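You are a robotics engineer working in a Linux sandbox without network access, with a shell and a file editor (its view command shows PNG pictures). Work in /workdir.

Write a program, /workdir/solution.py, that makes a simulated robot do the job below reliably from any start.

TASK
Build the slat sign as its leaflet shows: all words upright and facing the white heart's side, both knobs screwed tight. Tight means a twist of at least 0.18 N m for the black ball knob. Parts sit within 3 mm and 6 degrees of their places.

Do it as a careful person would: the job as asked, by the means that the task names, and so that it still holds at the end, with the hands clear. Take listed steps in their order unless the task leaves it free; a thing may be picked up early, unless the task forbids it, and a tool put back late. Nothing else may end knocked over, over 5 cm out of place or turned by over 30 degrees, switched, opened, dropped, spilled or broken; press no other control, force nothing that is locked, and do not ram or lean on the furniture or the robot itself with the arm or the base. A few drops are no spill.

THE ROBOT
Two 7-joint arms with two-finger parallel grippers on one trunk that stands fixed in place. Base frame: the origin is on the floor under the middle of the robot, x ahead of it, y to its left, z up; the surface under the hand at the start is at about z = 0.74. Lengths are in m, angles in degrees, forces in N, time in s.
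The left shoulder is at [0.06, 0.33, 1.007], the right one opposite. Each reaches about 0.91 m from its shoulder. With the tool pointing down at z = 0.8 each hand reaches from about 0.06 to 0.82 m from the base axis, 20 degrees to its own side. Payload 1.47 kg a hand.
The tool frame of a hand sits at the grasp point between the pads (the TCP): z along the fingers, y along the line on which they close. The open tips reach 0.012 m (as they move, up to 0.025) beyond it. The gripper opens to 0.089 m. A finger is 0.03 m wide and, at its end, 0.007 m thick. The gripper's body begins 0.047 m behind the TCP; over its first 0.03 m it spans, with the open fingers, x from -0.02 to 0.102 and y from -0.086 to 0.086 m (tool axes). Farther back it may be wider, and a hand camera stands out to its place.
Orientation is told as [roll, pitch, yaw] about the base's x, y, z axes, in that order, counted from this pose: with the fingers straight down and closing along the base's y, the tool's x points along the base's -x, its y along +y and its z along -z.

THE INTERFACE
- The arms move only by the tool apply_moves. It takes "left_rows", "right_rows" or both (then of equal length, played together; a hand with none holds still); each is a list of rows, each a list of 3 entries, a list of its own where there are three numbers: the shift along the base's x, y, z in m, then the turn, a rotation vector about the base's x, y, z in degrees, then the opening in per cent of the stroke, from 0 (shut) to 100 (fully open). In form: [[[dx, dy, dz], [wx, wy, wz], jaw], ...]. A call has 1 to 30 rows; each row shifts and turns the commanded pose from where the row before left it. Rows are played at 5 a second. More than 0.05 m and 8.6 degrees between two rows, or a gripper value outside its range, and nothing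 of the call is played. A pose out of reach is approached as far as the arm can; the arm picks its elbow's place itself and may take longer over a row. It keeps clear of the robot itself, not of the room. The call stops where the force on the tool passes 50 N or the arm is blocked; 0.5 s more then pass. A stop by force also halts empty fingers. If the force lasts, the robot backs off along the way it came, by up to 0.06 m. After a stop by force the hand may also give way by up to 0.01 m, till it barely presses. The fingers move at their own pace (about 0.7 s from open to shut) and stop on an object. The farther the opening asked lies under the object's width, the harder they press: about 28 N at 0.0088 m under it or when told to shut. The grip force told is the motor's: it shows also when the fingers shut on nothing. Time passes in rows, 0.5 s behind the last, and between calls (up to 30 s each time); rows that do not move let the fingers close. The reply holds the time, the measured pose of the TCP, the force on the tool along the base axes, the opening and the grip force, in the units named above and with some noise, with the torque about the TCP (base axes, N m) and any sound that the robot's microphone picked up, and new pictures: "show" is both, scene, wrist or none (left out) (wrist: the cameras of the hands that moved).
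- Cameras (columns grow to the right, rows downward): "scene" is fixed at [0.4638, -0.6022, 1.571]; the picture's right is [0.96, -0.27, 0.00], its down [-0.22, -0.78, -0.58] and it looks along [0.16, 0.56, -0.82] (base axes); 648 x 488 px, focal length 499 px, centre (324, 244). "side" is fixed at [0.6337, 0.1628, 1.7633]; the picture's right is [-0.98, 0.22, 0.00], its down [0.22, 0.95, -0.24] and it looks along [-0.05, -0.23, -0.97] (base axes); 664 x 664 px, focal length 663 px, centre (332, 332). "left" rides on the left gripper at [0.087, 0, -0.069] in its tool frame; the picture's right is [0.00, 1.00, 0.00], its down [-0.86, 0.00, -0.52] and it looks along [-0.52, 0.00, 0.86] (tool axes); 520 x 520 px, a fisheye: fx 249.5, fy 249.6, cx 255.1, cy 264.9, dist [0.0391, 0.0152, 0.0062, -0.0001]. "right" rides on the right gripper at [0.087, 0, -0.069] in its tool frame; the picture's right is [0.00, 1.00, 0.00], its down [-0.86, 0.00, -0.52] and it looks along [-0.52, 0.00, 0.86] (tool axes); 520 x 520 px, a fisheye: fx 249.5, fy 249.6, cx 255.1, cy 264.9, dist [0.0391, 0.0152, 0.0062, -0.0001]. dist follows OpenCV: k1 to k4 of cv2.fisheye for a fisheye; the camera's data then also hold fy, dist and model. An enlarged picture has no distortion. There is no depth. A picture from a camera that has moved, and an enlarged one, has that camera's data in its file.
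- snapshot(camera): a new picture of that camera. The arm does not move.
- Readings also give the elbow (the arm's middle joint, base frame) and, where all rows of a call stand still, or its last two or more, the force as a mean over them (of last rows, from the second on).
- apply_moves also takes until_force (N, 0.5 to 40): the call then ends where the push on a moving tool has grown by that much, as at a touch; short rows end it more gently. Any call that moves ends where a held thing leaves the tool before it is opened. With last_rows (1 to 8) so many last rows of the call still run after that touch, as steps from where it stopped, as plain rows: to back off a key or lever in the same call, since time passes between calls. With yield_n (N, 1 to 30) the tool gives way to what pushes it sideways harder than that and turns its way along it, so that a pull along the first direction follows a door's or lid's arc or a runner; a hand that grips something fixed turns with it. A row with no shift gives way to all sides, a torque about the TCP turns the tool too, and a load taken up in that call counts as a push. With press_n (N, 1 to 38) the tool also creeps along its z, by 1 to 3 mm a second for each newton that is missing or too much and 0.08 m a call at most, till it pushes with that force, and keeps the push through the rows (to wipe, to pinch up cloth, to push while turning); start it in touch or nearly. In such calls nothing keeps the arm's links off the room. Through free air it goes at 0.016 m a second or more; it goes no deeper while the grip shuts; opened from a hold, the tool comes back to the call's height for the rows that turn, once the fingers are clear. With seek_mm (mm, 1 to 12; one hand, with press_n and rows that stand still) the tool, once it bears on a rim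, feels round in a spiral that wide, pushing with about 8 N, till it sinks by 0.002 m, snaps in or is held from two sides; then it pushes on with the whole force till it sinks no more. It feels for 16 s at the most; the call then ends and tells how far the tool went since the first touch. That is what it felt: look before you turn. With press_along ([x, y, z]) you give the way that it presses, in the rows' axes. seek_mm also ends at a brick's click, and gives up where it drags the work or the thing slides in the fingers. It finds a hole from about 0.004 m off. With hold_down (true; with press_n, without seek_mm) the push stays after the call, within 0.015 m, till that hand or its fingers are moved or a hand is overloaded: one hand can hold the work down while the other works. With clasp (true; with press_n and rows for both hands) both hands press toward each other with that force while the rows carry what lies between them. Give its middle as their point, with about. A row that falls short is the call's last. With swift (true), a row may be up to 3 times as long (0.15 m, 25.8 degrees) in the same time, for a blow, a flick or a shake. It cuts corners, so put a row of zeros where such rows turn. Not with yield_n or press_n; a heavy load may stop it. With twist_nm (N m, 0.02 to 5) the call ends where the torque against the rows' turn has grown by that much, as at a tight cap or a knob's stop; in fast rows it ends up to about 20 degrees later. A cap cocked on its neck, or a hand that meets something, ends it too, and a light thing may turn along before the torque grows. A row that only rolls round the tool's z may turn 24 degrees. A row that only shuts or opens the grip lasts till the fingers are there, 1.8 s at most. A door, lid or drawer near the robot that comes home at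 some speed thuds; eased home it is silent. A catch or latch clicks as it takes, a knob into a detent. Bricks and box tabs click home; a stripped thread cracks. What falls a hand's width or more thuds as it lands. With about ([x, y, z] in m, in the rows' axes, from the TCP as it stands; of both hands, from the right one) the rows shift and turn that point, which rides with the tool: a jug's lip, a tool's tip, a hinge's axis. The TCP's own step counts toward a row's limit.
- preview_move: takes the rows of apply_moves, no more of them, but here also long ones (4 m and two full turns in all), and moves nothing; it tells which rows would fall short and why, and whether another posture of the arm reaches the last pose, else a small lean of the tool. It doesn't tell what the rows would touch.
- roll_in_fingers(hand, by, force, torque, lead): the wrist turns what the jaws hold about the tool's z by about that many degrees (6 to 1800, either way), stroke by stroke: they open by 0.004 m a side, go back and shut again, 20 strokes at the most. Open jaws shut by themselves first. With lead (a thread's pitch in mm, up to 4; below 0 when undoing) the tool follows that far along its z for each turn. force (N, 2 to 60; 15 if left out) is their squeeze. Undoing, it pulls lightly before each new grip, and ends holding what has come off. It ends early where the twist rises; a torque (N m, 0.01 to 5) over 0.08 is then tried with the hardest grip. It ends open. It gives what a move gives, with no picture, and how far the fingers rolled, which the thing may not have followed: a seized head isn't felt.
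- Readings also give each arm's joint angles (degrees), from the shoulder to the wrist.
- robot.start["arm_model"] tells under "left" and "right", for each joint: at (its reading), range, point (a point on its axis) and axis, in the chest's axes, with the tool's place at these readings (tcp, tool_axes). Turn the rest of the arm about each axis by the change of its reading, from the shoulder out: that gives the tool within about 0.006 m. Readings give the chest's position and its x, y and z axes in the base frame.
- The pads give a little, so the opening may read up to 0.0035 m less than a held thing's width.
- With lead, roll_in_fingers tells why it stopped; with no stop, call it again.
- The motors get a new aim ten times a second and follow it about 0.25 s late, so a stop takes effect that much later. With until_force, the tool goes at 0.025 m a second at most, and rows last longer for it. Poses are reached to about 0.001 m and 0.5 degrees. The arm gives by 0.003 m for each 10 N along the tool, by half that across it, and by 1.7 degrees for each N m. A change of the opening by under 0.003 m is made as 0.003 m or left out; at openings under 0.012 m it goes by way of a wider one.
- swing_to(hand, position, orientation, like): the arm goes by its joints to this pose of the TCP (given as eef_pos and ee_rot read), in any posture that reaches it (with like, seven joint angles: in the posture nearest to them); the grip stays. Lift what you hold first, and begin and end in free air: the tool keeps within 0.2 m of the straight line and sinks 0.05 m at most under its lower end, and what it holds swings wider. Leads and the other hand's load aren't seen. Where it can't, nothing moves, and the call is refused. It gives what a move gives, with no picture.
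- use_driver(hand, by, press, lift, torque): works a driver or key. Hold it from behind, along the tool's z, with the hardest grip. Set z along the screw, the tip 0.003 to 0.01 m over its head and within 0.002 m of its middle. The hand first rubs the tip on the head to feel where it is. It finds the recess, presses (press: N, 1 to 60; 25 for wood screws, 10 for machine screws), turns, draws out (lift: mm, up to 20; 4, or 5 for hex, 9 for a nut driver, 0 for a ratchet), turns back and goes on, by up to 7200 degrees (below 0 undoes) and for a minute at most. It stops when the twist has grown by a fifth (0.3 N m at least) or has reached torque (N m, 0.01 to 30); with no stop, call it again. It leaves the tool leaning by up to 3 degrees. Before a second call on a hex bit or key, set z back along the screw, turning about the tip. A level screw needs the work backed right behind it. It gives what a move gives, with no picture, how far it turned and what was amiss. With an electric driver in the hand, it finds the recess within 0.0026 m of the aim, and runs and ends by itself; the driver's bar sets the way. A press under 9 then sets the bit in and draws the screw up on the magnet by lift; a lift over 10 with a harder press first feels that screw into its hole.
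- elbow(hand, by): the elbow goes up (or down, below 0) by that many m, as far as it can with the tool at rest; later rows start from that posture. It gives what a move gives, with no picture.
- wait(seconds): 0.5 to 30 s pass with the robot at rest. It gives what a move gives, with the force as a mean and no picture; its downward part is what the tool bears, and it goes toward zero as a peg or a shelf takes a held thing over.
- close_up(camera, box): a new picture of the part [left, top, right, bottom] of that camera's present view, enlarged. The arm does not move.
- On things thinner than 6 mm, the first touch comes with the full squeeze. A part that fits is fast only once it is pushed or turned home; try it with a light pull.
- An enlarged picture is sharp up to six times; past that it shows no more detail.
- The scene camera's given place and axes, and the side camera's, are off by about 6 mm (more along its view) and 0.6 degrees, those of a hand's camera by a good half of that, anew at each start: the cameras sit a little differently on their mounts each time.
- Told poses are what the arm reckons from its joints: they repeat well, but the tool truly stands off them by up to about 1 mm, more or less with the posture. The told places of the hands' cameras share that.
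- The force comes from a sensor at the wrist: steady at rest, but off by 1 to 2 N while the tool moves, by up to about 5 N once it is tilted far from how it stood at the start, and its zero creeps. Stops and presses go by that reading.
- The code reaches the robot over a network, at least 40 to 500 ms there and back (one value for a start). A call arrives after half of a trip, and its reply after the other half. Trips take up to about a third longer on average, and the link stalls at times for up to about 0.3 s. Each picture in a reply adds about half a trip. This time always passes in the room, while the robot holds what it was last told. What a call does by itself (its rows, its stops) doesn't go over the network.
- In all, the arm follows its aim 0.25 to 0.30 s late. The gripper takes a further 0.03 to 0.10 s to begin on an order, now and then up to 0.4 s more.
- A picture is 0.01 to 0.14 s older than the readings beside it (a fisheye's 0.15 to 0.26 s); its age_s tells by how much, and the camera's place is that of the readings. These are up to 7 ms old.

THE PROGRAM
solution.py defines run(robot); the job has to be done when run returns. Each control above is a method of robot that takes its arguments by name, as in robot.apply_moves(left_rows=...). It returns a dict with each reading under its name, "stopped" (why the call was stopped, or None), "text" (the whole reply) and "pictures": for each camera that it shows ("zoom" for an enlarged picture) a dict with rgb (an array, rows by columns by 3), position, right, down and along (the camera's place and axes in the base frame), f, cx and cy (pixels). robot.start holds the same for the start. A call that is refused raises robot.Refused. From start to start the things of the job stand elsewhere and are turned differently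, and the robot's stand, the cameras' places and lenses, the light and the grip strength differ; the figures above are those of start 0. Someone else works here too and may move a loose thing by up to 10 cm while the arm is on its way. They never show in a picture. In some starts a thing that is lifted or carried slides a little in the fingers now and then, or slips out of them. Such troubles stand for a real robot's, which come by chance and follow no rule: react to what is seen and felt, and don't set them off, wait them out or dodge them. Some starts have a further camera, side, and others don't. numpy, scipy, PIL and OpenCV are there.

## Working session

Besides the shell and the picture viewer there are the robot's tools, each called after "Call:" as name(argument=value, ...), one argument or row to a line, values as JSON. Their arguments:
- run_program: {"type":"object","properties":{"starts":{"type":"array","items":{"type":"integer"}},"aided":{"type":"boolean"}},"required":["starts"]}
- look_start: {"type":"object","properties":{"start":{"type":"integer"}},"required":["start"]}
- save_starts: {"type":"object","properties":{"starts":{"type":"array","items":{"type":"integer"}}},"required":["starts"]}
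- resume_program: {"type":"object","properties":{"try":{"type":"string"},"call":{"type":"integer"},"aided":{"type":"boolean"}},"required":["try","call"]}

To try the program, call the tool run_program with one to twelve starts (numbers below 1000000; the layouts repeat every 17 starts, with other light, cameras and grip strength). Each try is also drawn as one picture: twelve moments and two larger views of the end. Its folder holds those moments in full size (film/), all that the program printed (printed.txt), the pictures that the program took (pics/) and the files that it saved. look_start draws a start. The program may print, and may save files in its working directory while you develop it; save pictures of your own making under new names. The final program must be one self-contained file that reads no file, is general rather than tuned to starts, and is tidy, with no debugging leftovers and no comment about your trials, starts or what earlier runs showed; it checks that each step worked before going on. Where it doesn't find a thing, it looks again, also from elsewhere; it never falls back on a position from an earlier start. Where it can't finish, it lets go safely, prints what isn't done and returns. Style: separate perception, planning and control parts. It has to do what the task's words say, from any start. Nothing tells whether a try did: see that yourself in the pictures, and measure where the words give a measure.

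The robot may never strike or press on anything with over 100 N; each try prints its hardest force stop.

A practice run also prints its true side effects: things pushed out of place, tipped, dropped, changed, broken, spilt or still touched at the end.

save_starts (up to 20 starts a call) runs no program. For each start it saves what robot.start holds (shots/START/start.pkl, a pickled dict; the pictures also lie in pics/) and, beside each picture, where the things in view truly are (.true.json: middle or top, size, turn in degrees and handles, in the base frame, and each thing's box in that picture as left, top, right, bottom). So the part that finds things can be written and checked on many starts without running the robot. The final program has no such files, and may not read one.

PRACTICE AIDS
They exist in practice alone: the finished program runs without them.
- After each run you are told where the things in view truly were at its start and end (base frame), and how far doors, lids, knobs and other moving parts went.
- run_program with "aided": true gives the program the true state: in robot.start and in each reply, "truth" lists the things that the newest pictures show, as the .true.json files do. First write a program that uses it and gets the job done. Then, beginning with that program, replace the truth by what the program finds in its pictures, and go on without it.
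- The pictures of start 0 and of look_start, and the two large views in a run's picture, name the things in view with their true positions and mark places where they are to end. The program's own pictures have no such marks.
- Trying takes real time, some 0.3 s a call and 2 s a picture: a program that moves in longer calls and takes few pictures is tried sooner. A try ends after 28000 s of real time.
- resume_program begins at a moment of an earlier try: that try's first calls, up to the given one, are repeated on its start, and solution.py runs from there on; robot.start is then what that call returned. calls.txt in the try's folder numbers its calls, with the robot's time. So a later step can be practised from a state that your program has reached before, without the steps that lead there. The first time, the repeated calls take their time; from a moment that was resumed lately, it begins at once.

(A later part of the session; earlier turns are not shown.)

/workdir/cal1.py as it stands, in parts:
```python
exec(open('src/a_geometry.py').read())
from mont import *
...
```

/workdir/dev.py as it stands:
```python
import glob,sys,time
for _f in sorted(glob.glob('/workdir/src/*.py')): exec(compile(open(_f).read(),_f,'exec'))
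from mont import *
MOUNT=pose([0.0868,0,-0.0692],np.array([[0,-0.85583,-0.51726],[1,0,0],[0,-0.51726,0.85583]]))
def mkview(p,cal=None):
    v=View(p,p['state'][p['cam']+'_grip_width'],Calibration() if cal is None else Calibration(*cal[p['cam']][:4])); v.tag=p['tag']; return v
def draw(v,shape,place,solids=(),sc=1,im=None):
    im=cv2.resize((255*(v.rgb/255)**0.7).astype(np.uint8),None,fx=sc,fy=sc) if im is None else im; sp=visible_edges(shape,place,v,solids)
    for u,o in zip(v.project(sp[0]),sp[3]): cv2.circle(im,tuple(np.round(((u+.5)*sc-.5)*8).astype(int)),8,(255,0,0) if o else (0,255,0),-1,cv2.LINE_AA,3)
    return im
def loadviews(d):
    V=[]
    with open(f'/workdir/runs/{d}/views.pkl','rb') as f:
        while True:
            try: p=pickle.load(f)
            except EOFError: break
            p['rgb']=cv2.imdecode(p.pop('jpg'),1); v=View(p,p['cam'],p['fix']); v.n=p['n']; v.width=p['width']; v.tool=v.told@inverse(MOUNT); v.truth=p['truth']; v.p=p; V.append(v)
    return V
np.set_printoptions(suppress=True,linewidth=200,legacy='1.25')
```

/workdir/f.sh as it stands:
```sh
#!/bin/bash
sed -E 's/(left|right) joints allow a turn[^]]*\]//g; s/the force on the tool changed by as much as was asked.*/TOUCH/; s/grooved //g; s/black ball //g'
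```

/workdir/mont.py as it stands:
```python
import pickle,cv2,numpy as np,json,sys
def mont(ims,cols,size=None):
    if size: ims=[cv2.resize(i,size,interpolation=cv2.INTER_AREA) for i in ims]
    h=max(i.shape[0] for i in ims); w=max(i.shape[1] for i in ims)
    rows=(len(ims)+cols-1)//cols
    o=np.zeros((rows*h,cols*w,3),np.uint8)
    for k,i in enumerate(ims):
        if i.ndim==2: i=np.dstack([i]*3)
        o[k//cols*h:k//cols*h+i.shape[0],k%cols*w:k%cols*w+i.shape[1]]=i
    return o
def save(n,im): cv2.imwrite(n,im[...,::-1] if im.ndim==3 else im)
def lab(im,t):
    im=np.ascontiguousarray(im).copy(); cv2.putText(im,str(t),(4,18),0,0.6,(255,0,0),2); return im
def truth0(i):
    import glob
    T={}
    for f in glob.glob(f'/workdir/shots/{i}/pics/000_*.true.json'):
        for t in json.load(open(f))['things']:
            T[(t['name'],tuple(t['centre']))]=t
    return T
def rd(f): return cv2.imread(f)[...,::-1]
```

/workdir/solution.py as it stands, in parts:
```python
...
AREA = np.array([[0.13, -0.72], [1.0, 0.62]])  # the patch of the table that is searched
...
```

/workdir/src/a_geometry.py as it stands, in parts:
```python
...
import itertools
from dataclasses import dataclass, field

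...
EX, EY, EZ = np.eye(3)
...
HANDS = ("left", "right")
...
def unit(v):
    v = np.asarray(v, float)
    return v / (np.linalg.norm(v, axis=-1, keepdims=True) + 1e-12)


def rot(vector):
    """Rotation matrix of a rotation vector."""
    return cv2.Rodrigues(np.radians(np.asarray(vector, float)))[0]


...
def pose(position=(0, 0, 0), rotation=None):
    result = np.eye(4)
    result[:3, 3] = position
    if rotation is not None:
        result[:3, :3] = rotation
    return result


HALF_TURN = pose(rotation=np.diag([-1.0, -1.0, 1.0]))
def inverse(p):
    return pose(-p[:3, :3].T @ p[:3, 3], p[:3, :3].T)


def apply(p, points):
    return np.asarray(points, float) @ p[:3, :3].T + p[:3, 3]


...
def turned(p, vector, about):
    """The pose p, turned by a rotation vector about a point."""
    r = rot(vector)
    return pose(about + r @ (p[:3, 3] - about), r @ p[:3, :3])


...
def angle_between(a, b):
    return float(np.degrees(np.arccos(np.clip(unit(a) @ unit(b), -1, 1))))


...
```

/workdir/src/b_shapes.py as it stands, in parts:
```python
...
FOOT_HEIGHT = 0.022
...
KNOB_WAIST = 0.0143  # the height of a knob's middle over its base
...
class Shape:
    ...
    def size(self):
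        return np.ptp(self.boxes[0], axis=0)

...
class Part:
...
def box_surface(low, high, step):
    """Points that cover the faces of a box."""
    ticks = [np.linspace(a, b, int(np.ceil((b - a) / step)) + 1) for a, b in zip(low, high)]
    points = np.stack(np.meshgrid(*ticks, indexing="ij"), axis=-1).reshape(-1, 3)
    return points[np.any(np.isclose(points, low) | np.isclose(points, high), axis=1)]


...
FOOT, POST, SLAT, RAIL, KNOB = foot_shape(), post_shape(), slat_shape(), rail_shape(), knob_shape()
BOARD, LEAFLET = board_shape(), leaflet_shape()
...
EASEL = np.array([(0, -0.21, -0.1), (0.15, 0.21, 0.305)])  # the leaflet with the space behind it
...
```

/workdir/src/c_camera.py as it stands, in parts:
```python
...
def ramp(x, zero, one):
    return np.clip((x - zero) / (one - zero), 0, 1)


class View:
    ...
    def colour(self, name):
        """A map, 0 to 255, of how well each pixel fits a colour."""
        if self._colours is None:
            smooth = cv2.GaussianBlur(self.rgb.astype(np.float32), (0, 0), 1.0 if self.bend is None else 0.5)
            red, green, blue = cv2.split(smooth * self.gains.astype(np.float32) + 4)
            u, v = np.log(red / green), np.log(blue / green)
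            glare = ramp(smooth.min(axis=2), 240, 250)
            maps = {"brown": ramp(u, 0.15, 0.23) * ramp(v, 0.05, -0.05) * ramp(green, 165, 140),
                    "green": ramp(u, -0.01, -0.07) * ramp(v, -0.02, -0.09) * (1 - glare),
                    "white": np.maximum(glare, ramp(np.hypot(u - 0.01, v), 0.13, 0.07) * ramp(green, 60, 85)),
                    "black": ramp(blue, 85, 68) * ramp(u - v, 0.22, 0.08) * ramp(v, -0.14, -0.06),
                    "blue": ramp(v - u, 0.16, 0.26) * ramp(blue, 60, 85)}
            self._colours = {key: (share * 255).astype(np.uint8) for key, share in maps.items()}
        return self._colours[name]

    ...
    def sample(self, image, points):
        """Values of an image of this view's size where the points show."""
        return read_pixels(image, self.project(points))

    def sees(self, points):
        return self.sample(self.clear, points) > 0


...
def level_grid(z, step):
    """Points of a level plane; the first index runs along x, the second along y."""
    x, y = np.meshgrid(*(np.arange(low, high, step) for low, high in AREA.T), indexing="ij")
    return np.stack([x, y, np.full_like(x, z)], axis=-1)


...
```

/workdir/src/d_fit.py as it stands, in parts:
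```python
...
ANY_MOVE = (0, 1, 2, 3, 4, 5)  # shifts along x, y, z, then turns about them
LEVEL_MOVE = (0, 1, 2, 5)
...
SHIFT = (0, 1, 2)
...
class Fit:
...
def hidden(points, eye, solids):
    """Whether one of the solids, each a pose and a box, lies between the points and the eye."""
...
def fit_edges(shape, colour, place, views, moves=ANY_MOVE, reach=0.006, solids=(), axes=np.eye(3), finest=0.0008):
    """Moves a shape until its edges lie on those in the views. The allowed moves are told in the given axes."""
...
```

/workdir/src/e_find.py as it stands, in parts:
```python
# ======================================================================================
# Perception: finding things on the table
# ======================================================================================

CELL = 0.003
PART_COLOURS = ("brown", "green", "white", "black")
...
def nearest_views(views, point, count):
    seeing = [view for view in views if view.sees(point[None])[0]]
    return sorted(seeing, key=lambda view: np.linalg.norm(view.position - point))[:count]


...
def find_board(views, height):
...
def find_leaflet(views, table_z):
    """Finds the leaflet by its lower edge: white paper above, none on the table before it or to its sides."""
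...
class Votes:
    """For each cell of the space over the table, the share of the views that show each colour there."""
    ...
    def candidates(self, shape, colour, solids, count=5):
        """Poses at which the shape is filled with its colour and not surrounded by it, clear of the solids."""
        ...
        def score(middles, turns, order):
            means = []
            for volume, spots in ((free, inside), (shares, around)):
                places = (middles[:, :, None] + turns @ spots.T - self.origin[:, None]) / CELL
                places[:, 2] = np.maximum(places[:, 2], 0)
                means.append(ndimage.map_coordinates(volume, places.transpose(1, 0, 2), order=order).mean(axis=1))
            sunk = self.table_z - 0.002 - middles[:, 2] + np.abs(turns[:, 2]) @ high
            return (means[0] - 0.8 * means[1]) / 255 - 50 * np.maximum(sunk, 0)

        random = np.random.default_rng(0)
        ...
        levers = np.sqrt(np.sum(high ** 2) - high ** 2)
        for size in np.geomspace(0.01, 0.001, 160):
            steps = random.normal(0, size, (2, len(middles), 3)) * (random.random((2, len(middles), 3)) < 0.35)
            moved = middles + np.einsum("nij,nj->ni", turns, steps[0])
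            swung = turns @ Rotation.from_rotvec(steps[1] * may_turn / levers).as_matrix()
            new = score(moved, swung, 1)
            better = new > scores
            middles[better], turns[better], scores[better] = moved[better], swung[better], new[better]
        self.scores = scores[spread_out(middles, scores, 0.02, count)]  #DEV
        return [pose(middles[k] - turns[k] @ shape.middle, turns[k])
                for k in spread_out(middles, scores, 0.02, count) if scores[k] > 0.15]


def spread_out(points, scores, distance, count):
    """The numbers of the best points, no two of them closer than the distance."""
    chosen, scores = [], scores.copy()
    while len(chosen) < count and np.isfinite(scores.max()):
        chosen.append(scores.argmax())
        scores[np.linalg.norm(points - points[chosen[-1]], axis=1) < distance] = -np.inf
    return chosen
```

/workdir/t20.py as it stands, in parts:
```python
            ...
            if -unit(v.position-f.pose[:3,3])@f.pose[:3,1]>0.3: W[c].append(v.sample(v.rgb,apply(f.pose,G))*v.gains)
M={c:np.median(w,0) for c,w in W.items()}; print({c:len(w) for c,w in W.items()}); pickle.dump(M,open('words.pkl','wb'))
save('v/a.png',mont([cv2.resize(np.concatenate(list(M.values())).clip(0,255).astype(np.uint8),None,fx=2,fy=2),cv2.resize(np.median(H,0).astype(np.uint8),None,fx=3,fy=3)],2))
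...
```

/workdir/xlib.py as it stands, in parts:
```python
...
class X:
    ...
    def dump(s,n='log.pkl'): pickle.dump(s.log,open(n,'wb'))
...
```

View /workdir/v/a.png

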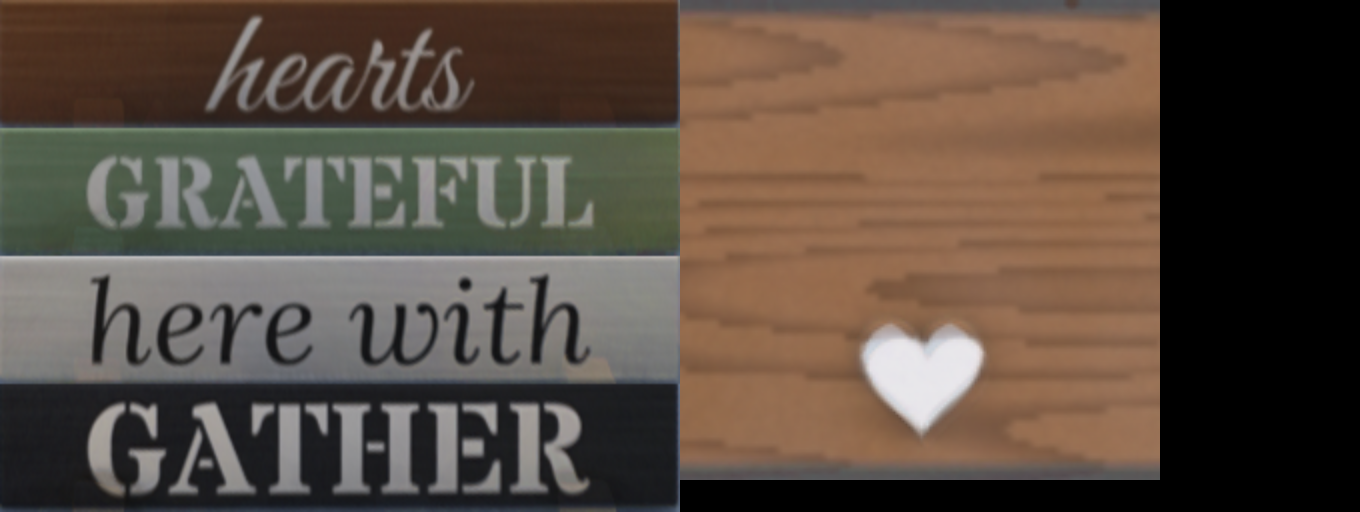

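```bash
cd /workdir && python3 - <<'E'
import pickle,cv2,numpy as np
M=pickle.load(open('words.pkl','rb')); out='WORDS = {  # the ink on each slat, in cells of 2 x 3 mm; the leaflet shows the slats in this order from below\n'
for c,m in M.items():
    g=m.mean(2); g=np.abs(g-np.median(g))[8:56,42:298]; g=cv2.resize(g,(64,8),interpolation=cv2.INTER_AREA); g/=g.max()
    out+=f'    "{c}": """\n'+'\n'.join('        '+''.join('#' if v>0.36 else '.' for v in r) for r in g)+'""",\n'
out+='}\n'
open('src/e_orient.py','w').write('''# ======================================================================================
# Perception: which way round a part is
# ======================================================================================

'''+out+'''HEART = np.array([0, -0.021, FOOT_HEIGHT])


def spun(shape, place, vector):
    """The pose of a shape that is turned about its middle, in its own axes."""
    return turned(place, place[:3, :3] @ vector, apply(place, shape.middle))


def levelled(shape, place, tolerance):
    """The pose with the shape's most upright axis set plumb, if that moves no corner beyond the tolerance."""
    axis = place[:3, 2 if shape is KNOB else np.abs(place[2, :3]).argmax()]
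    up = EZ * np.sign(axis[2])
    level = turned(place, unit(np.cross(axis, up)) * angle_between(axis, up), apply(place, shape.middle))
    return level if np.abs(apply(level - place, shape.corners)).max() < tolerance else place


def facing(view, point, normal):
    return unit(view.position - point) @ normal


def word_match(colour, place, views, solids):
    """How well the front of a slat at this pose shows its word, up to 1."""
    ink = np.array([[cell == "#" for cell in row] for row in WORDS[colour].split()], np.float32)
    ink = cv2.resize(-ink if colour == "white" else ink, (128, 24))
    x, z = np.meshgrid(np.linspace(-0.0635, 0.0635, 128), np.linspace(0.0115, -0.0115, 24))
    points = apply(place, np.dstack([x, np.full_like(x, -SLAT.size[1] / 2), z])).reshape(-1, 3)
    best = 0.0
    for view in views:
        seen = view.sees(points) & ~hidden(points, view.position, solids)
        if facing(view, place[:3, 3], -place[:3, 1]) > 0.15 and seen.mean() > 0.4:
            shown = cv2.GaussianBlur(view.sample(view.rgb, points)[:, 2].reshape(24, 128).astype(float), (0, 0), 0.7)
            shown, wanted = shown.ravel()[seen], ink.ravel()[seen]
            best = max(best, np.cov(shown, wanted)[0, 1] / (np.hypot(shown.std(), 1.5) * wanted.std() + 1e-6))
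    return best


def hole_evidence(place, views):
    """Above 0 where the views show a knob's dark hole at this pose, below 0 where they miss it."""
    spokes = np.array([rot(EZ * angle) @ EX for angle in range(0, 360, 20)])
    hole, base = (apply(place, spokes * radius - EZ * KNOB_WAIST) for radius in (0.0012, 0.006))
    darker = [np.median(view.sample(view.rgb, hole)) < 0.72 * np.median(view.sample(view.rgb, base))
              for view in views if facing(view, hole[0], -place[:3, 2]) > 0.4]
    return 2 * np.mean(darker) - 1 if darker else 0.0


def orient_foot(part, views, solids):
    def heart_brightness(place):
        return np.median([view.sample(view.rgb, apply(place, [HEART]))[0, 2] for view in views])

    return max(part.pose, part.pose @ HALF_TURN, key=heart_brightness), True


def orient_post(part, views, solids):
    tries = [spun(POST, spun(POST, part.pose, EX * flip), EZ * spin) for flip in (0, 180) for spin in (0, 90, 180, 270)]
    fits = [fit_edges(POST, part.colour, place, views, reach=0.004, solids=solids) for place in tries]
    print("post variants", np.sort([fit.detail for fit in fits]).round(2)[::-1][:4])  #DEV
    return max(fits, key=lambda fit: fit.detail).pose, True


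def orient_slat(part, views, solids):
    tries = [spun(SLAT, part.pose, turn) for turn in 180 * np.eye(4, 3)]
    matches = [word_match(part.colour, place, views, solids) for place in tries]
    print("word matches", np.round(matches, 2))  #DEV
    if max(matches) > 0.5:
        return tries[np.argmax(matches)], True
    return max(tries, key=lambda place: 0.1 * place[2, 2]
               - max(facing(view, place[:3, 3], -place[:3, 1]) for view in views)), False


def orient_knob(part, views, solids):
    def merit(fit):
        alone = [fit_edges(KNOB, part.colour, fit.pose, [view], SHIFT, 0.001, solids).detail for view in views]
        return np.mean(alone) + 0.15 * hole_evidence(fit.pose, views)

    tries = [pose(part.middle, rot(EZ * yaw) @ rot(EY * tilt))
             for tilt in (0, 35, 90, 135, 180) for yaw in range(0, 360 if tilt % 180 else 1, 45)]
    fits = [fit_edges(KNOB, part.colour, place, views, reach=0.002, solids=solids) for place in tries]
    _b = sorted([(round(merit(f), 2), round(angle_between(f.pose[:3, 2], EZ)), tuple(f.pose[:3, 2])) for f in fits])[::-1]; print("knob variants", _b[0][:2], [b[:2] for b in _b if angle_between(b[2], _b[0][2]) > 20][:2])  #DEV
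    return max(fits, key=merit).pose, True


def examine(part, views, solids):
    """Fits a part to close views of it. Gives the fit, and whether it is sure which way round the part is."""
    rough = fit_edges(part.shape, part.colour, part.pose, views, SHIFT if part.shape is KNOB else ANY_MOVE, 0.008, solids)
    if rough.fill < 0.5:
        return rough, False
    orient = {FOOT: orient_foot, POST: orient_post, SLAT: orient_slat, KNOB: orient_knob}.get(part.shape)
    place, sure = orient(replace(part, pose=rough.pose), views, solids) if orient else (rough.pose, True)
    level = levelled(part.shape, place, 0.002)
    return fit_edges(part.shape, part.colour, level, views, ANY_MOVE if level is place else LEVEL_MOVE, 0.0015, solids), sure


''')
s=open('src/a_geometry.py').read().replace('import dataclass, field','import dataclass, field, replace'); open('src/a_geometry.py','w').write(s)
s=open('src/e_find.py').read()
s=s.replace('''                places[:, 2] = np.maximum(places[:, 2], 0)
                means.append(ndimage.map_coordinates(volume, places.transpose(1, 0, 2), order=order).mean(axis=1))
            sunk = self.table_z - 0.002 - middles[:, 2] + np.abs(turns[:, 2]) @ high
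            return (means[0] - 0.8 * means[1]) / 255 - 50 * np.maximum(sunk, 0)
''','''                values = ndimage.map_coordinates(volume, places.transpose(1, 0, 2), order=order, mode="nearest")
                means.append(values.mean(axis=1))
            lowest = middles[:, 2] - np.abs(turns[:, 2]) @ high - self.table_z
            return (means[0] - 0.8 * means[1]) / 255 - 30 * np.abs(lowest - np.clip(lowest, -0.002, 0.035))
''')
s=s.replace('''def spread_out(''','''def find_part(part, votes, views, solids):
    """The best fit of a part among the places where its colour shows."""
    shape, best = part.shape, Fit(None)
    length = np.eye(3)[shape.size.argmax()]
    for place in votes.candidates(shape, part.colour, solids):
        near = nearest_views(views, apply(place, shape.middle), 6)
        tries = [place]
        if shape not in (FOOT, KNOB):
            up = place[2, :3] - length * (place[2, :3] @ length)
            tries += [spun(shape, place, length * np.degrees(np.arctan2(np.cross(side, up) @ length, side @ up)))
                      for side in np.eye(3)[length == 0]]
        for start in tries:
            moves = {FOOT: LEVEL_MOVE, KNOB: SHIFT}.get(shape, ANY_MOVE)
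            fit = fit_edges(shape, part.colour, start, near, moves, 0.01, solids, finest=0.002)
            votes.fits.append(fit)  #DEV
            best = max(best, fit, key=lambda f: f.quality * f.detail)
    return best


def spread_out(''')
s=s.replace('''        self.scores = scores[spread_out(middles, scores, 0.02, count)]  #DEV
''','''        self.scores = scores[spread_out(middles, scores, 0.02, count)]; self.fits = []  #DEV
''')
open('src/e_find.py','w').write(s)
E
cat > t14.py <<'E'
from dev import *
cal=pickle.load(open('cal.pkl','rb')); out={}
for d in list(cal)[int(sys.argv[1])::2]:
    L=pickle.load(open(d+'/log.pkl','rb')); T=list(truth0(int(d[-2:])%17).values())
    V=[mkview(p,cal[d]) for p in L if p['tag']=='survey']; t0=time.time()
    z=np.mean([cal[d][h][4] for h in HANDS]); B=find_board(V,z); Lf=find_leaflet(V,z-0.009); t1=time.time()
    vo=Votes(V,z-0.009); t2=time.time(); sol=[(Lf,EASEL),(B,np.array([(-1,-1,-1),(-0.25,1,1)]))]; parts=[]
    print(d[-2:],end='')
    for n,S,c in [('foot',FOOT,'brown'),('post',POST,'white'),('post',POST,'white'),('rail',RAIL,'brown')]+[(c+' slat',SLAT,c) for c in PART_COLOURS]+[('knob',KNOB,'black')]*2:
        f=find_part(Part(n,S,c),vo,V,sol); tc=np.array([t['centre'] for t in T if n in t['name']])
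        if f.pose is None: print(' !!!',n,end=''); continue
        err=lambda f:np.linalg.norm(tc-apply(f.pose,S.middle),axis=1).min()*1000
        sol.append((f.pose,S.boxes[0])); parts.append((n,c,f.pose))
        bad=max([g.quality*g.detail for g in vo.fits if err(g)>40]+[0])
        print(f" {n[:2]}{'' if err(f)<20 else '!!'} {err(f):.0f}mm {f.quality*100:.0f},{f.quality*f.detail*100:.0f}/{bad*100:.0f}",end=';')
    print(' time',np.diff([t0,t1,t2,time.time()]).round(0)); out[d]=(B,Lf,parts)
pickle.dump(out,open(f'found{sys.argv[1]}.pkl','wb'))
E
export OMP_NUM_THREADS=1; python3 t14.py 0 > o0.txt 2>&1 & python3 t14.py 1 > o1.txt 2>&1; wait; cat o0.txt o1.txt
```

```text
37 fo 11mm 96,77/14; po 12mm 89,62/17; po 12mm 85,54/14; ra 1mm 98,76/11; br 1mm 95,75/57; gr 2mm 86,55/19; wh 1mm 91,73/37; bl 1mm 99,83/36; kn 2mm 99,61/10; kn 2mm 93,51/12; time [ 3.  3. 30.]
39 fo 12mm 93,69/13; po 13mm 95,69/15; po 13mm 89,62/14; ra 1mm 96,73/10; br 2mm 99,74/63; gr 1mm 90,61/26; wh!! 497mm 81,57/57; bl 3mm 89,56/20; kn 3mm 98,56/10; kn 3mm 88,53/10; time [ 2.  3. 29.]
41 fo 12mm 96,70/17; po 13mm 96,79/24; po 12mm 95,72/15; ra 2mm 99,82/14; br 1mm 95,74/24; gr 1mm 95,73/33; wh 1mm 89,70/57; bl 0mm 96,75/38; kn 2mm 99,78/12; kn 2mm 96,74/7; time [ 2.  3. 29.]
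43 fo 12mm 99,80/18; po 13mm 97,80/12; po 13mm 82,58/22; ra 1mm 97,78/7; br 1mm 97,74/57; gr 1mm 90,68/24; wh 1mm 95,79/46; bl 1mm 97,71/31; kn!! 155mm 83,75/75; kn 2mm 99,72/7; time [ 2.  3. 27.]
47 fo 12mm 98,77/23; po 14mm 92,67/19; po 13mm 89,61/14; ra 2mm 98,75/13; br 1mm 92,70/24; gr 0mm 89,58/24; wh 0mm 89,64/58; bl 2mm 99,86/32; kn 3mm 99,64/13; kn 3mm 99,62/13; time [ 2.  3. 29.]
49 fo 12mm 98,77/16; po 13mm 94,73/10; po 14mm 88,64/11; ra 1mm 95,77/7; br 1mm 92,69/54; gr 1mm 87,56/27; wh 0mm 86,59/45; bl 3mm 81,53/29; kn 2mm 99,73/7; kn 2mm 99,69/3; time [ 2.  3. 29.]
38 fo 13mm 97,75/20; po 14mm 87,61/15; po 12mm 84,49/15; ra 2mm 94,73/10; br 1mm 92,70/59; gr 2mm 88,56/24; wh 0mm 94,75/62; bl 2mm 90,60/20; kn 5mm 94,66/5; kn 3mm 92,50/5; time [ 2.  3. 30.]
40 fo 12mm 95,71/12; po 14mm 91,69/15; po 12mm 83,47/12; ra 1mm 98,81/14; br 1mm 98,78/54; gr 1mm 92,75/26; wh 1mm 94,77/42; bl 2mm 93,73/23; kn 2mm 99,81/5; kn 2mm 99,75/7; time [ 3.  3. 29.]
42 fo 12mm 93,70/20; po 13mm 97,78/17; po 13mm 94,72/22; ra 1mm 98,81/0; br!! 488mm 92,63/63; gr 3mm 96,82/26; wh 1mm 95,72/67; bl 2mm 49,24/19; kn 3mm 93,55/27; kn!! 313mm 56,22/22; time [ 2.  3. 28.]
45 fo 12mm 98,76/19; po 13mm 95,78/18; po 13mm 86,56/13; ra 1mm 97,78/23; br 2mm 97,83/56; gr 1mm 92,64/0; wh 1mm 93,75/55; bl 2mm 98,81/44; kn 2mm 98,76/15; kn 2mm 99,75/18; time [ 2.  3. 28.]
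48 fo 12mm 86,49/12; po 13mm 96,71/22; po 13mm 89,64/19; ra 1mm 96,77/0; br 1mm 95,75/46; gr 1mm 89,59/30; wh 2mm 90,63/39; bl 2mm 98,66/17; kn 2mm 99,75/22; kn 4mm 96,67/23; time [ 3.  3. 31.]
50 fo 12mm 98,73/18; po 13mm 95,71/25; po 13mm 88,65/21; ra 1mm 94,73/21; br 2mm 93,64/47; gr 2mm 88,60/0; wh 2mm 97,73/53; bl 1mm 75,39/23; kn 2mm 99,75/11; kn 1mm 96,62/11; time [ 2.  3. 29.]
```

```bash
cd /workdir && python3 - <<'E'
s=open('src/c_camera.py').read()
s=s.replace(' * ramp(v, -0.14, -0.06),',' * ramp(np.maximum(u, v), -0.1, -0.04),')
open('src/c_camera.py','w').write(s)
s=open('src/e_find.py').read()
s=s.replace('''        return [pose(middles[k] - turns[k] @ shape.middle, turns[k])
''','''        return [(scores[k], pose(middles[k] - turns[k] @ shape.middle, turns[k]))
''').replace('if scores[k] > 0.15]','if scores[k] > max(0.15, 0.5 * scores.max())]')
s=s.replace('''    shape, best = part.shape, Fit(None)
''','''    shape, found = part.shape, [(0.0, Fit(None))]
''').replace('for place in votes.candidates(','for score, place in votes.candidates(')
s=s.replace('''            votes.fits.append(fit)  #DEV
            best = max(best, fit, key=lambda f: f.quality * f.detail)
    return best
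''','''            votes.fits.append(fit); fit.score = score  #DEV
            found.append((score * fit.quality * fit.detail, fit))
    return max(found, key=lambda pair: pair[0])[1]
''')
open('src/e_find.py','w').write(s)
s=open('t14.py').read()
s=s.replace("sol=[(Lf,EASEL),","sol=[(Lf,EASEL),(B,BOARD.boxes[0]-EZ*0.003),")
s=s[:s.index("        bad=max")]+'''        m=lambda g:g.score*g.quality*g.detail
        bad=max([g for g in vo.fits if err(g)>40],key=m,default=None); good=max([g for g in vo.fits if err(g)<20],key=m,default=None)
        dsc=lambda g:f"{g.score:.2f},{g.outline:.2f},{g.fill:.2f},{g.detail:.2f}" if g else None
        if good is None or good.quality<0.8 or (bad and m(bad)>0.5*m(good)): print('\\n   ',n,'!!' if f is not good else '',dsc(good),'| bad',dsc(bad),bad and apply(inverse(B),apply(bad.pose,S.middle)).round(3),end='')
'''+s[s.index("    print(' time'"):]
open('t14.py','w').write(s)
E
export OMP_NUM_THREADS=1; python3 t14.py 0 > o0.txt 2>&1 & python3 t14.py 1 > o1.txt 2>&1; wait; cat o0.txt o1.txt
```

```text
37 time [ 2.  3. 28.]
39
    white slat !! 0.63,0.82,0.93,0.63 | bad 0.47,0.93,0.95,0.80 [ 0.222 -0.062 -0.015] time [ 2.  3. 29.]
41
    white slat  0.63,0.89,0.97,0.79 | bad 0.50,0.83,0.96,0.69 [ 0.247 -0.144 -0.005] time [ 2.  3. 28.]
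43
    white slat  0.64,0.95,0.97,0.83 | bad 0.43,0.90,0.97,0.67 [ 0.231 -0.716  0.005] time [ 2.  3. 30.]
47
    white slat  0.60,0.89,0.97,0.72 | bad 0.42,0.83,0.96,0.69 [ 0.111 -0.705  0.009] time [ 2.  3. 32.]
49
    white slat  0.66,0.86,0.98,0.68 | bad 0.41,0.82,0.99,0.73 [ 0.263 -0.12  -0.006] time [ 2.  3. 32.]
38
    white slat  0.64,0.94,0.99,0.79 | bad 0.43,0.87,0.99,0.70 [ 0.234 -0.116 -0.005] time [ 3.  3. 28.]
40 time [ 2.  3. 28.]
42
    post  0.44,0.79,0.98,0.62 | bad 0.42,0.58,0.95,0.35 [0.151 0.522 0.049]
    brown slat  0.63,0.73,0.76,0.64 | bad 0.44,0.86,0.99,0.66 [-0.115 -0.156  0.014]
    white slat  0.63,0.96,1.00,0.76 | bad 0.55,0.84,1.00,0.80 [ 0.238 -0.042 -0.01 ]
    black slat  0.57,0.62,0.64,0.49 | bad 0.36,0.48,0.83,0.32 [-0.213 -0.276  0.073] time [ 2.  3. 30.]
45
    brown slat  0.61,0.97,0.99,0.85 | bad 0.41,0.93,0.89,0.85 [-0.115 -0.224  0.01 ] time [ 3.  3. 28.]
48
    brown slat  0.62,0.95,0.93,0.78 | bad 0.39,0.85,0.92,0.73 [-0.116 -0.203  0.009]
    white slat  0.60,0.89,0.98,0.70 | bad 0.53,0.70,0.94,0.51 [ 0.251  0.001 -0.007] time [ 3.  3. 32.]
50
    post  0.46,0.71,0.99,0.56 | bad 0.41,0.64,0.86,0.39 [0.148 0.557 0.015]
    rail !! None | bad 0.50,0.58,0.74,0.40 [0.173 0.179 0.008]
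    brown slat  0.53,0.94,0.87,0.72 | bad 0.46,0.84,0.99,0.68 [-0.116 -0.155  0.013]
    white slat  0.69,0.97,0.99,0.75 | bad 0.67,0.83,1.00,0.73 [ 0.252 -0.122 -0.003]
    black slat  0.63,0.72,0.84,0.56 | bad 0.46,0.60,0.66,0.45 [0.015 0.286 0.019] time [ 2.  3. 30.]
```

```bash
cd /workdir && cat > t21.py <<'E'
from dev import *
cal=pickle.load(open('cal.pkl','rb')); ims=[]
for d,ks in (('runs/008_start42',(0,3,12,19)),('runs/008_start50',(0,3,12,19))):
    L=pickle.load(open(d+'/log.pkl','rb')); V=[mkview(p,cal[d]) for p in L if p['tag']=='survey']; print([cal[d][h][3].round(2) for h in HANDS])
    ims+=[(V[k].rgb*V[k].gains).clip(0,255).astype(np.uint8) for k in ks]
    ims+=[sum(V[k].colour(n)[...,None]/255*np.array(c) for n,c in dict(brown=(255,0,0),green=(0,255,0),white=(255,255,255),black=(255,255,0),blue=(0,0,120)).items()).clip(0,255).astype(np.uint8) for k in ks]
save('v/a.png',mont(ims,4,(380,380)))
E
python3 t21.py
```

```text
[array([1.08, 1.09, 1.08]), array([1.05, 1.09, 1.12])]
[array([1.17, 1.11, 1.09]), array([1.09, 1.06, 1.08])]
```

View /workdir/v/a.png

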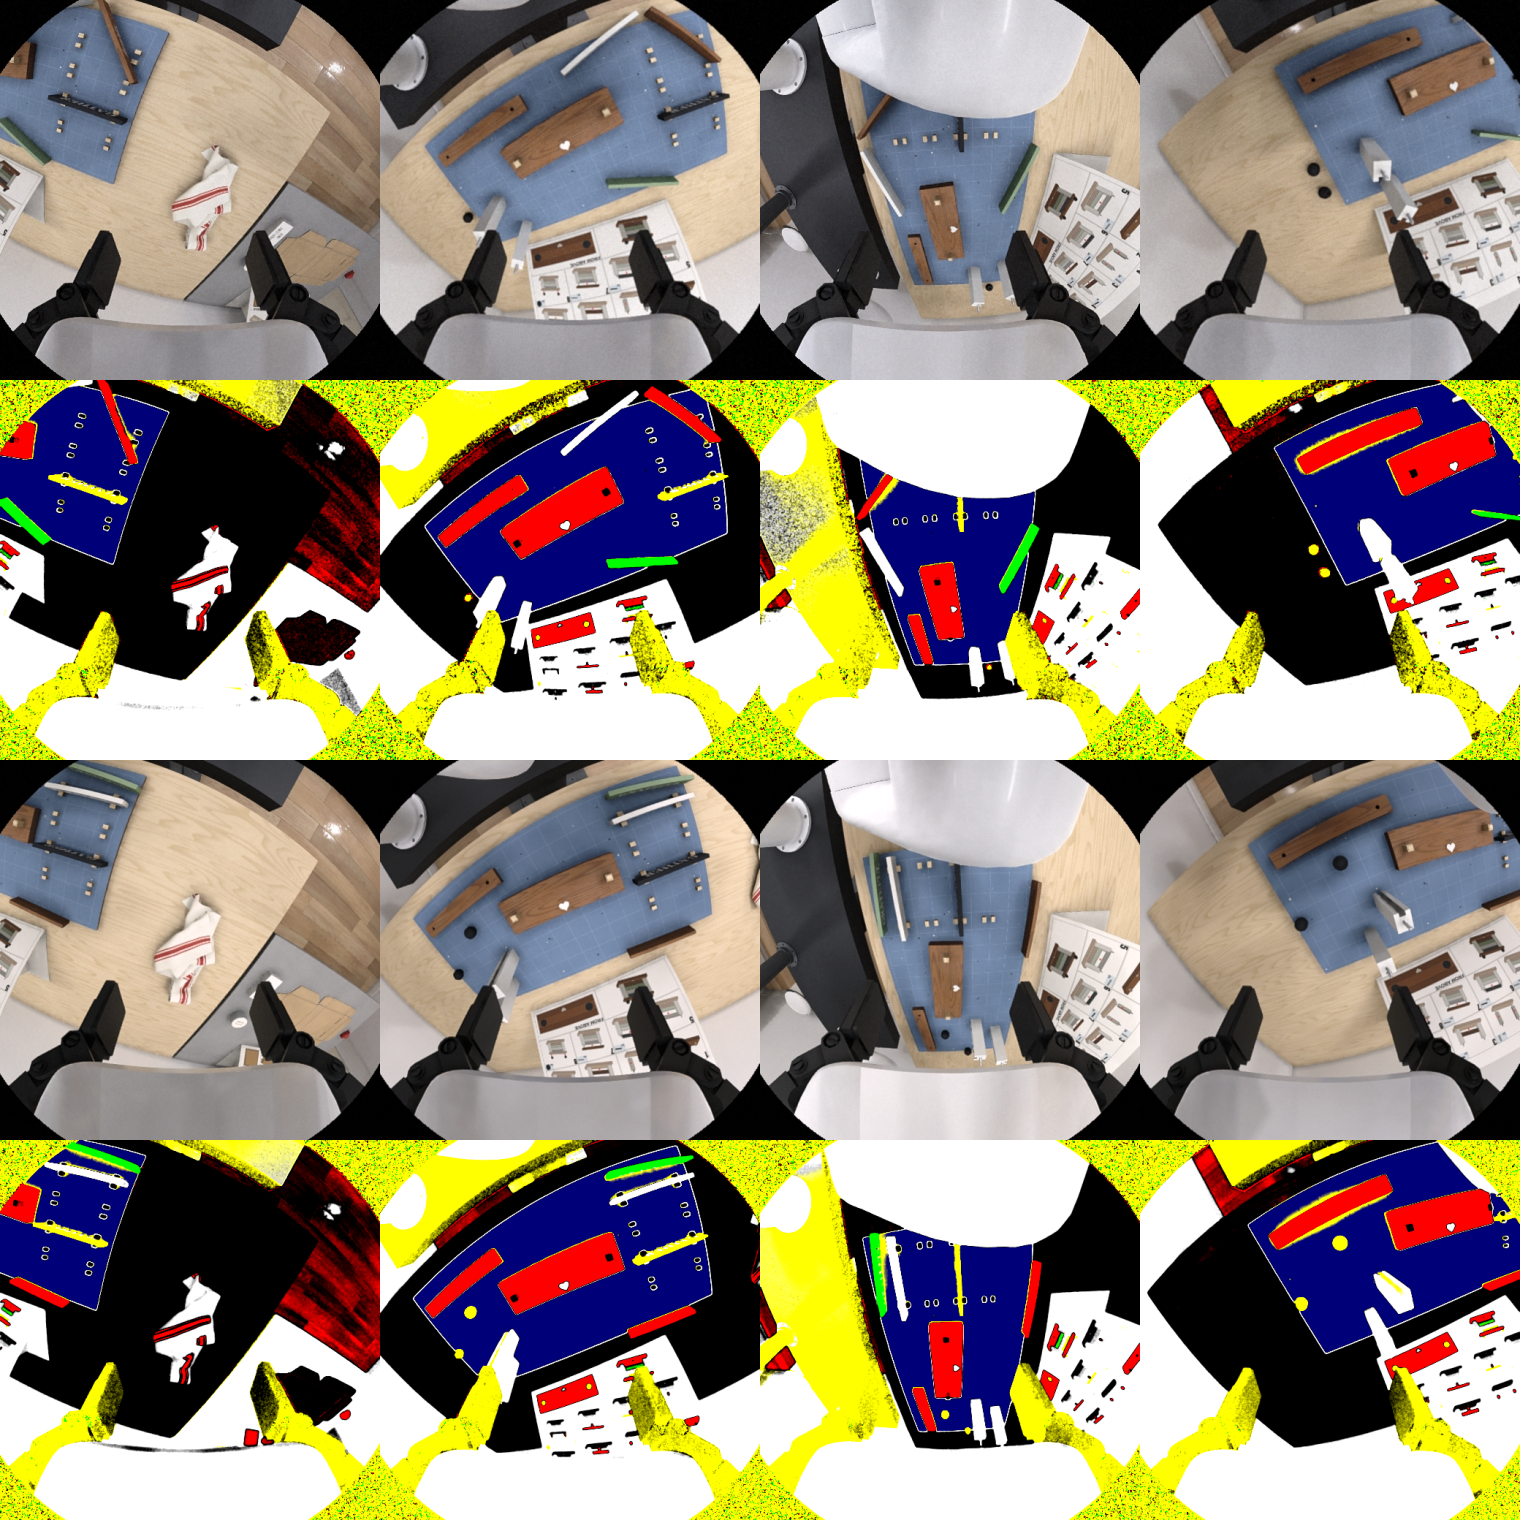

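```bash
cd /workdir && cat > t21.py <<'E'
from dev import *
cal=pickle.load(open('cal.pkl','rb')); FO={**pickle.load(open('found0.pkl','rb')),**pickle.load(open('found1.pkl','rb'))}
for d in cal:
    L=pickle.load(open(d+'/log.pkl','rb')); V=[mkview(p,cal[d]) for p in L if isinstance(p['tag'],tuple)]; B,Lf,parts=FO[d]; A=[];S=[]
    sol=[(P,dict(fo=FOOT,po=POST,ra=RAIL,kn=KNOB).get(n[:2],SLAT).boxes[0]+[[-.003],[.003]]) for n,c,P in parts]
    for v in V:
        sm=cv2.GaussianBlur(v.rgb.astype(np.float32),(0,0),1)*v.gains.astype(np.float32)+4
        for n,c,P in parts:
            if c=='black':
                sh=KNOB if n=='knob' else SLAT; p=apply(P,box_surface(*sh.boxes[0]*0.5,0.005)); A.append(v.sample(sm,p[v.sees(p)]))
        p=apply(B,box_surface((-.16,-.33,0),(.16,.33,0),0.002)); p=p[v.sees(p)]; S.append(v.sample(sm,p[~hidden(p,v.position,sol)]))
    A=np.concatenate(A); A=A[A.min(1)>3]; S=np.concatenate(S); S=S[(S[:,2]<80)&(S.min(1)>3)]
    f=lambda X:np.percentile(np.log(X[:,2]/X[:,0]),[3,25,50,75,97]).round(2)
    print(d[-2:],'black',f(A),np.percentile(A[:,2],[3,50,75,85]).round(),'shadow',len(S),f(S),np.percentile(S[:,2],[3,25,50]).round())
E
python3 t21.py; python3 - <<'E'
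import pickle,numpy as np
s=pickle.load(open('/workdir/shots/0/start.pkl','rb')); print(s['arm_model']['right'])
E
```

```text
37 black [-0.11  0.04  0.07  0.09  0.16] [19. 33. 42. 45.] shadow 701 [-0.41 -0.31 -0.14  0.36  0.4 ] [45. 62. 70.]
38 black [0.02 0.12 0.15 0.17 0.26] [22. 44. 62. 64.] shadow 453 [-0.36 -0.28 -0.19  0.26  0.49] [37. 63. 72.]
39 black [0.02 0.06 0.08 0.1  0.19] [20. 41. 54. 61.] shadow 727 [-0.4  -0.29 -0.09  0.35  0.42] [38. 61. 69.]
40 black [0.02 0.08 0.1  0.12 0.17] [25. 44. 56. 69.] shadow 533 [-0.38 -0.31 -0.25 -0.08  0.36] [47. 61. 68.]
41 black [-0.02  0.08  0.1   0.13  0.17] [20. 34. 41. 46.] shadow 871 [-0.44 -0.34 -0.2   0.32  0.42] [44. 59. 66.]
42 black [-0.07  0.04  0.08  0.12  0.19] [16. 36. 44. 63.] shadow 532 [-0.41 -0.29 -0.14  0.41  0.44] [43. 66. 73.]
43 black [-0.02  0.07  0.1   0.12  0.18] [ 21.  40.  57. 125.] shadow 471 [-0.41 -0.3  -0.15  0.38  0.43] [46. 63. 71.]
45 black [-0.1   0.05  0.1   0.12  0.16] [23. 33. 46. 53.] shadow 1138 [-0.43 -0.31  0.2   0.42  0.46] [41. 59. 68.]
47 black [0.07 0.1  0.12 0.14 0.18] [22. 41. 47. 49.] shadow 1120 [-0.36 -0.25 -0.13  0.38  0.46] [44. 61. 69.]
48 black [-0.16  0.08  0.1   0.14  0.2 ] [22. 32. 47. 58.] shadow 583 [-0.39 -0.32 -0.21  0.14  0.45] [44. 59. 70.]
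49 black [-0.07  0.04  0.09  0.11  0.15] [22. 36. 47. 55.] shadow 746 [-0.39 -0.29 -0.03  0.4   0.43] [47. 61. 70.]
50 black [-0.    0.08  0.1   0.13  0.17] [23. 43. 60. 87.] shadow 7404 [-0.76 -0.69 -0.65 -0.56  0.4 ] [26. 54. 67.]
{'at': [75.73, -40.19, -42.58, 122.7, -25.91, 89.4, -138.88], 'range': [[-175.0, 175.0], [-116.0, 118.0], [-175.0, 175.0], [-3.0, 181.0], [-175.0, 175.0], [-95.0, 178.0], [-175.0, 175.0]], 'point': [[0.06, -0.33, 0.0], [0.06, -0.33, 0.0], [0.0134, -0.5133, 0.2238], [0.0551, -0.4934, 0.2488], [0.3364, -0.2936, 0.3141], [0.3364, -0.2936, 0.3141], [0.3936, -0.2439, 0.2169]], 'axis': [[0.0, 0.0, 1.0], [-0.9692, 0.2465, 0.0], [-0.1591, -0.6255, 0.7639], [-0.5862, 0.6824, 0.4367], [0.7544, 0.6563, -0.0127], [-0.6563, 0.7545, -0.0002], [-0.0016, -0.0016, -1.0]], 'slides': [False, False, False, False, False, False, False], 'tcp': [0.3933, -0.2441, 0.0671], 'tool_axes': [[-1.0, 0.0017, 0.0016], [0.0017, 1.0, -0.0016], [-0.0016, -0.0016, -1.0]]}
```

```bash
cd /workdir && ls runs/009_start17; sed -n '/== knob/,$p' runs/009_start17/out.txt | ./f.sh | grep -v TRUTH | cut -c1-330 | head -22; grep -h "rose to" runs/009_start*/out.txt | ./f.sh | cut -c1-260; grep -h swing runs/009_start17/out.txt | cut -c1-100 | head -5; grep -B1 -h swing runs/009_start17/out.txt | cut -c1-22 | head -20 | tr '\n' ' '
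```

```text
calls.txt
film
film.png
out.txt
pics
printed.txt
solution.py
views.pkl
== knob
   #213 t303 swing r  [ 456.5 -267.9 1020. ] [-0.1, 0.1, 159.1] F[0.7, 0.6, 0.6] M[-0.11, 0.11, 0.02] w55.1/0  
   #214 t305 apply r  [ 456.  -267.5  836.8] [0.0, 0.1, 159.2] F[0.7, 0.35, 0.23] M[-0.07, 0.06, 0.03] w45.2/0  
   #216 t309 apply r {'until_force': 8} [ 456.3 -267.6  775.9] [0.0, 0.1, 159.2] F[0.7, 0.2, 0.7] M[-0.04, 0.1, 0.02] w45.2/0  
   #217 t310 apply r  [ 456.2 -267.6  776. ] [0.0, 0.1, 159.2] F[0.71, 0.15, 0.63] M[-0.06, 0.1, 0.02] w28.1/28  
   #218 t313 apply r  [ 456.2 -268.  1019.6] [0.0, 0.1, 159.2] F[0.5, 0.4, 0.5] M[-0.07, 0.06, 0.02] w28.1/28  
   #219 t315 swing r  [ 634.7 -152.2 1019.2] [0.2, -0.1, -154.1] F[0.5, -0.1, 0.1] M[-0.01, 0.06, 0.03] w28.1/28  
   #220 t318 apply r  [ 634.7 -152.   983. ] [0.2, -0.1, -154.1] F[0.59, -0.01, 0.43] M[-0.04, 0.01, 0.03] w28.1/27  
rail [ 0.2 -1.1 -1. ][0. 0. 0.] 0.9662921348314607
   #223 t321 apply r  [ 633.3 -153.2  954. ] [0.2, -0.1, -154.1] F[0.48, 0.41, 0.4] M[-0.07, 0.06, 0.03] w28.1/28  
   err [-0.1 -0.   0.6][-0.2 -0.2  0.3]
   #224 t324 apply r {'until_force': 3} [ 633.7 -153.1  946.9] [0.2, -0.1, -154.1] F[0.6, 0.1, 1.0] M[-0.03, 0.07, 0.03] w28.1/28 STOP stopped in row 11 (right hand): TOUCH
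entered [ 0.3  0.1 -4.7]
   #226 t343 roll_ r {'by': 360, 'lead': 1.0, 'torque': 0.25, 'force': 20} [ 634.7 -152.6  946.4] [-0.1, -0.4, 26.2] F[0.4, 0.14, 0.26] M[-0.02, 0.05, 0.02] w41.5/0  fingers rolled: 360.0 strokes: 3
rolled [ 1.1  0.7 -5.5] ['stopped', 'text', 'time', 'chest position', 'chest axes', 'fingers rolled', 'strokes', 'truth', 'pictures']
   #228 t403 roll_ r {'by': 1080, 'lead': 1.0, 'torque': 0.25, 'force': 20} [ 633.7 -152.   944.2] [-0.8, -0.1, 26.2] F[0.51, -0.09, 0.56] M[0.02, 0.09, 0.02] w41.5/0  fingers rolled: 900.0 strokes: 6
rolled [ 0.2  1.2 -7.6] ['stopped', 'text', 'time', 'chest position', 'chest axes', 'fingers rolled', 'strokes', 'truth', 'pictures']
   #230 t463 roll_ r {'by': 1080, 'lead': 1.0, 'torque': 0.25, 'force': 20} [ 633.3 -151.3  942.3] [0.0, 0.3, 36.3] F[0.76, -0.41, 0.22] M[-0.03, 0.1, 0.02] w41.5/0  fingers rolled: 890.0 strokes: 6
rolled [-0.2  1.8 -9.4] ['stopped', 'text', 'time', 'chest position', 'chest axes', 'fingers rolled', 'strokes', 'truth', 'pictures']
   #232 t486 roll_ r {'by': 1080, 'lead': 1.0, 'torque': 0.25, 'force': 20} [ 632.4 -152.8  943.3] [0.0, 0.2, -127.5] F[0.57, -0.04, 0.47] M[-0.03, 0.06, 0.03] w41.5/0 STOP the twist at the wrist rose to the torque asked for fingers rolled: 37.0 strokes: 2 stopped: the twist at the wrist rose to the torque asked for
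rolled [-1.1  0.3 -8.6] ['stopped', 'text', 'time', 'chest position', 'chest axes', 'fingers rolled', 'strokes', 'truth', 'pictures']
   #234 t487 apply r  [ 632.4 -152.8  943.3] [0.0, 0.2, -127.5] F[0.48, 0.04, 0.44] M[0.0, 0.06, 0.03] w49.6/0  
   #251 t552 roll_ r {'by': 1080, 'lead': 1.0, 'torque': 0.25, 'force': 20} [551.6  18.2 948.3] [0.3, 0.0, -127.6] F[0.3, -0.31, 0.67] M[0.08, 0.03, 0.0] w41.6/0 STOP the twist at the wrist rose to the torque asked for fingers rolled: 54.0 strokes: 2 stopped: 
   #230 t486 roll_ r {'by': 1080, 'lead': 1.0, 'torque': 0.25, 'force': 20} [323.   37.2 940.6] [-0.2, 1.5, -120.6] F[0.06, -0.03, -0.35] M[-0.03, 0.04, 0.0] w41.6/0 STOP the twist at the wrist rose to the torque asked for fingers rolled: 778.0 strokes: 7 stop
   #253 t692 roll_ r {'by': 1080, 'lead': 1.0, 'torque': 0.25, 'force': 20} [514.1  29.3 941. ] [-0.3, -1.0, -129.8] F[-0.02, 0.01, -0.11] M[0.01, 0.04, 0.0] w41.6/0 STOP the twist at the wrist rose to the torque asked for fingers rolled: 737.0 strokes: 7 stop
   #232 t486 roll_ r {'by': 1080, 'lead': 1.0, 'torque': 0.25, 'force': 20} [ 632.4 -152.8  943.3] [0.0, 0.2, -127.5] F[0.57, -0.04, 0.47] M[-0.03, 0.06, 0.03] w41.5/0 STOP the twist at the wrist rose to the torque asked for fingers rolled: 37.0 strokes: 2 sto
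   #255 t684 roll_ r {'by': 1080, 'lead': 1.0, 'torque': 0.25, 'force': 20} [551.1  17.1 941.3] [-0.8, -0.1, -130.3] F[0.7, -0.12, 0.75] M[-0.01, 0.11, 0.03] w41.5/0 STOP the twist at the wrist rose to the torque asked for fingers rolled: 772.0 strokes: 7 stop
   #233 t543 roll_ r {'by': 1080, 'lead': 1.0, 'torque': 0.25, 'force': 20} [573.1 -90.1 943.9] [-0.8, -0.3, -133.9] F[0.32, 0.02, 0.24] M[0.01, 0.04, 0.0] w42.4/0 STOP the twist at the wrist rose to the torque asked for fingers rolled: 771.0 strokes: 7 stoppe
   #258 t764 roll_ r {'by': 1080, 'lead': 1.0, 'torque': 0.25, 'force': 20} [515.8  91.4 947.6] [-0.7, 0.5, 109.4] F[0.1, -0.49, 0.29] M[0.08, 0.0, 0.0] w41.6/0 STOP the twist at the wrist rose to the torque asked for fingers rolled: 130.0 strokes: 3 stopped: 
   #37 t50 swing l  [ 300.3  500.4 1080.2] [-0.1, 0.0, 179.9] F[0.2, -0.1, 0.3] M[0.0, 0.04, 0.01] w
   #38 t53 swing r  [ 631.6 -393.  1079.8] [0.1, 0.1, -104.8] F[-0.1, -0.2, -0.2] M[0.02, -0.02, 0.0
   #44 t64 swing r  [ 633.  -151.4 1079.2] [-0.2, 0.0, -64.1] F[0.2, -0.2, -0.6] M[0.04, 0.04, 0.01]
   #62 t90 swing r  [ 636.7 -231.  1079.7] [0.0, 0.0, 0.2] F[-0.3, -0.1, 0.0] M[0.0, -0.04, 0.01] w5
   #68 t106 swing r  [ 550.8   18.4 1079.7] [0.2, -0.1, 116.2] F[0.0, -0.3, -0.4] M[0.05, 0.0, 0.01]
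== post    #37 t50 swing l  [     #38 t53 swing r  [  --    #43 t63 apply r  [     #44 t64 swing r  [  -- == post    #62 t90 swing r  [  --    #67 t100 apply r  [    #68 t106 swing r  [ -- == slat brown    #88 t133 swing r  [    #89 t135 swing l  [ --    #94 t145 apply l  [    #95 t147 swing l  [ -- 
```

```bash
cd /workdir && cat > t21.py <<'E'
from dev import *
cal=pickle.load(open('cal.pkl','rb')); ims=[]
AREA[:]=[[0.0,-1.0],[1.2,0.9]]
for d in cal:
    L=pickle.load(open(d+'/log.pkl','rb')); V=[mkview(p,cal[d]) for p in L if p['tag']=='survey']
    g=level_grid(0.74,0.005); S=np.array([np.where(v.sees(g)[...,None],v.sample(v.rgb,g),np.nan) for v in V],np.float32); im=np.nan_to_num(np.nanmedian(S,0)).astype(np.uint8)
    im[:,[60,80]]=(255,0,0); ims.append(lab(im,int(d[-2:])%17))
save('v/a.png',mont(ims,4))
E
python3 t21.py 2>/dev/null
```

```text
(no output)
```

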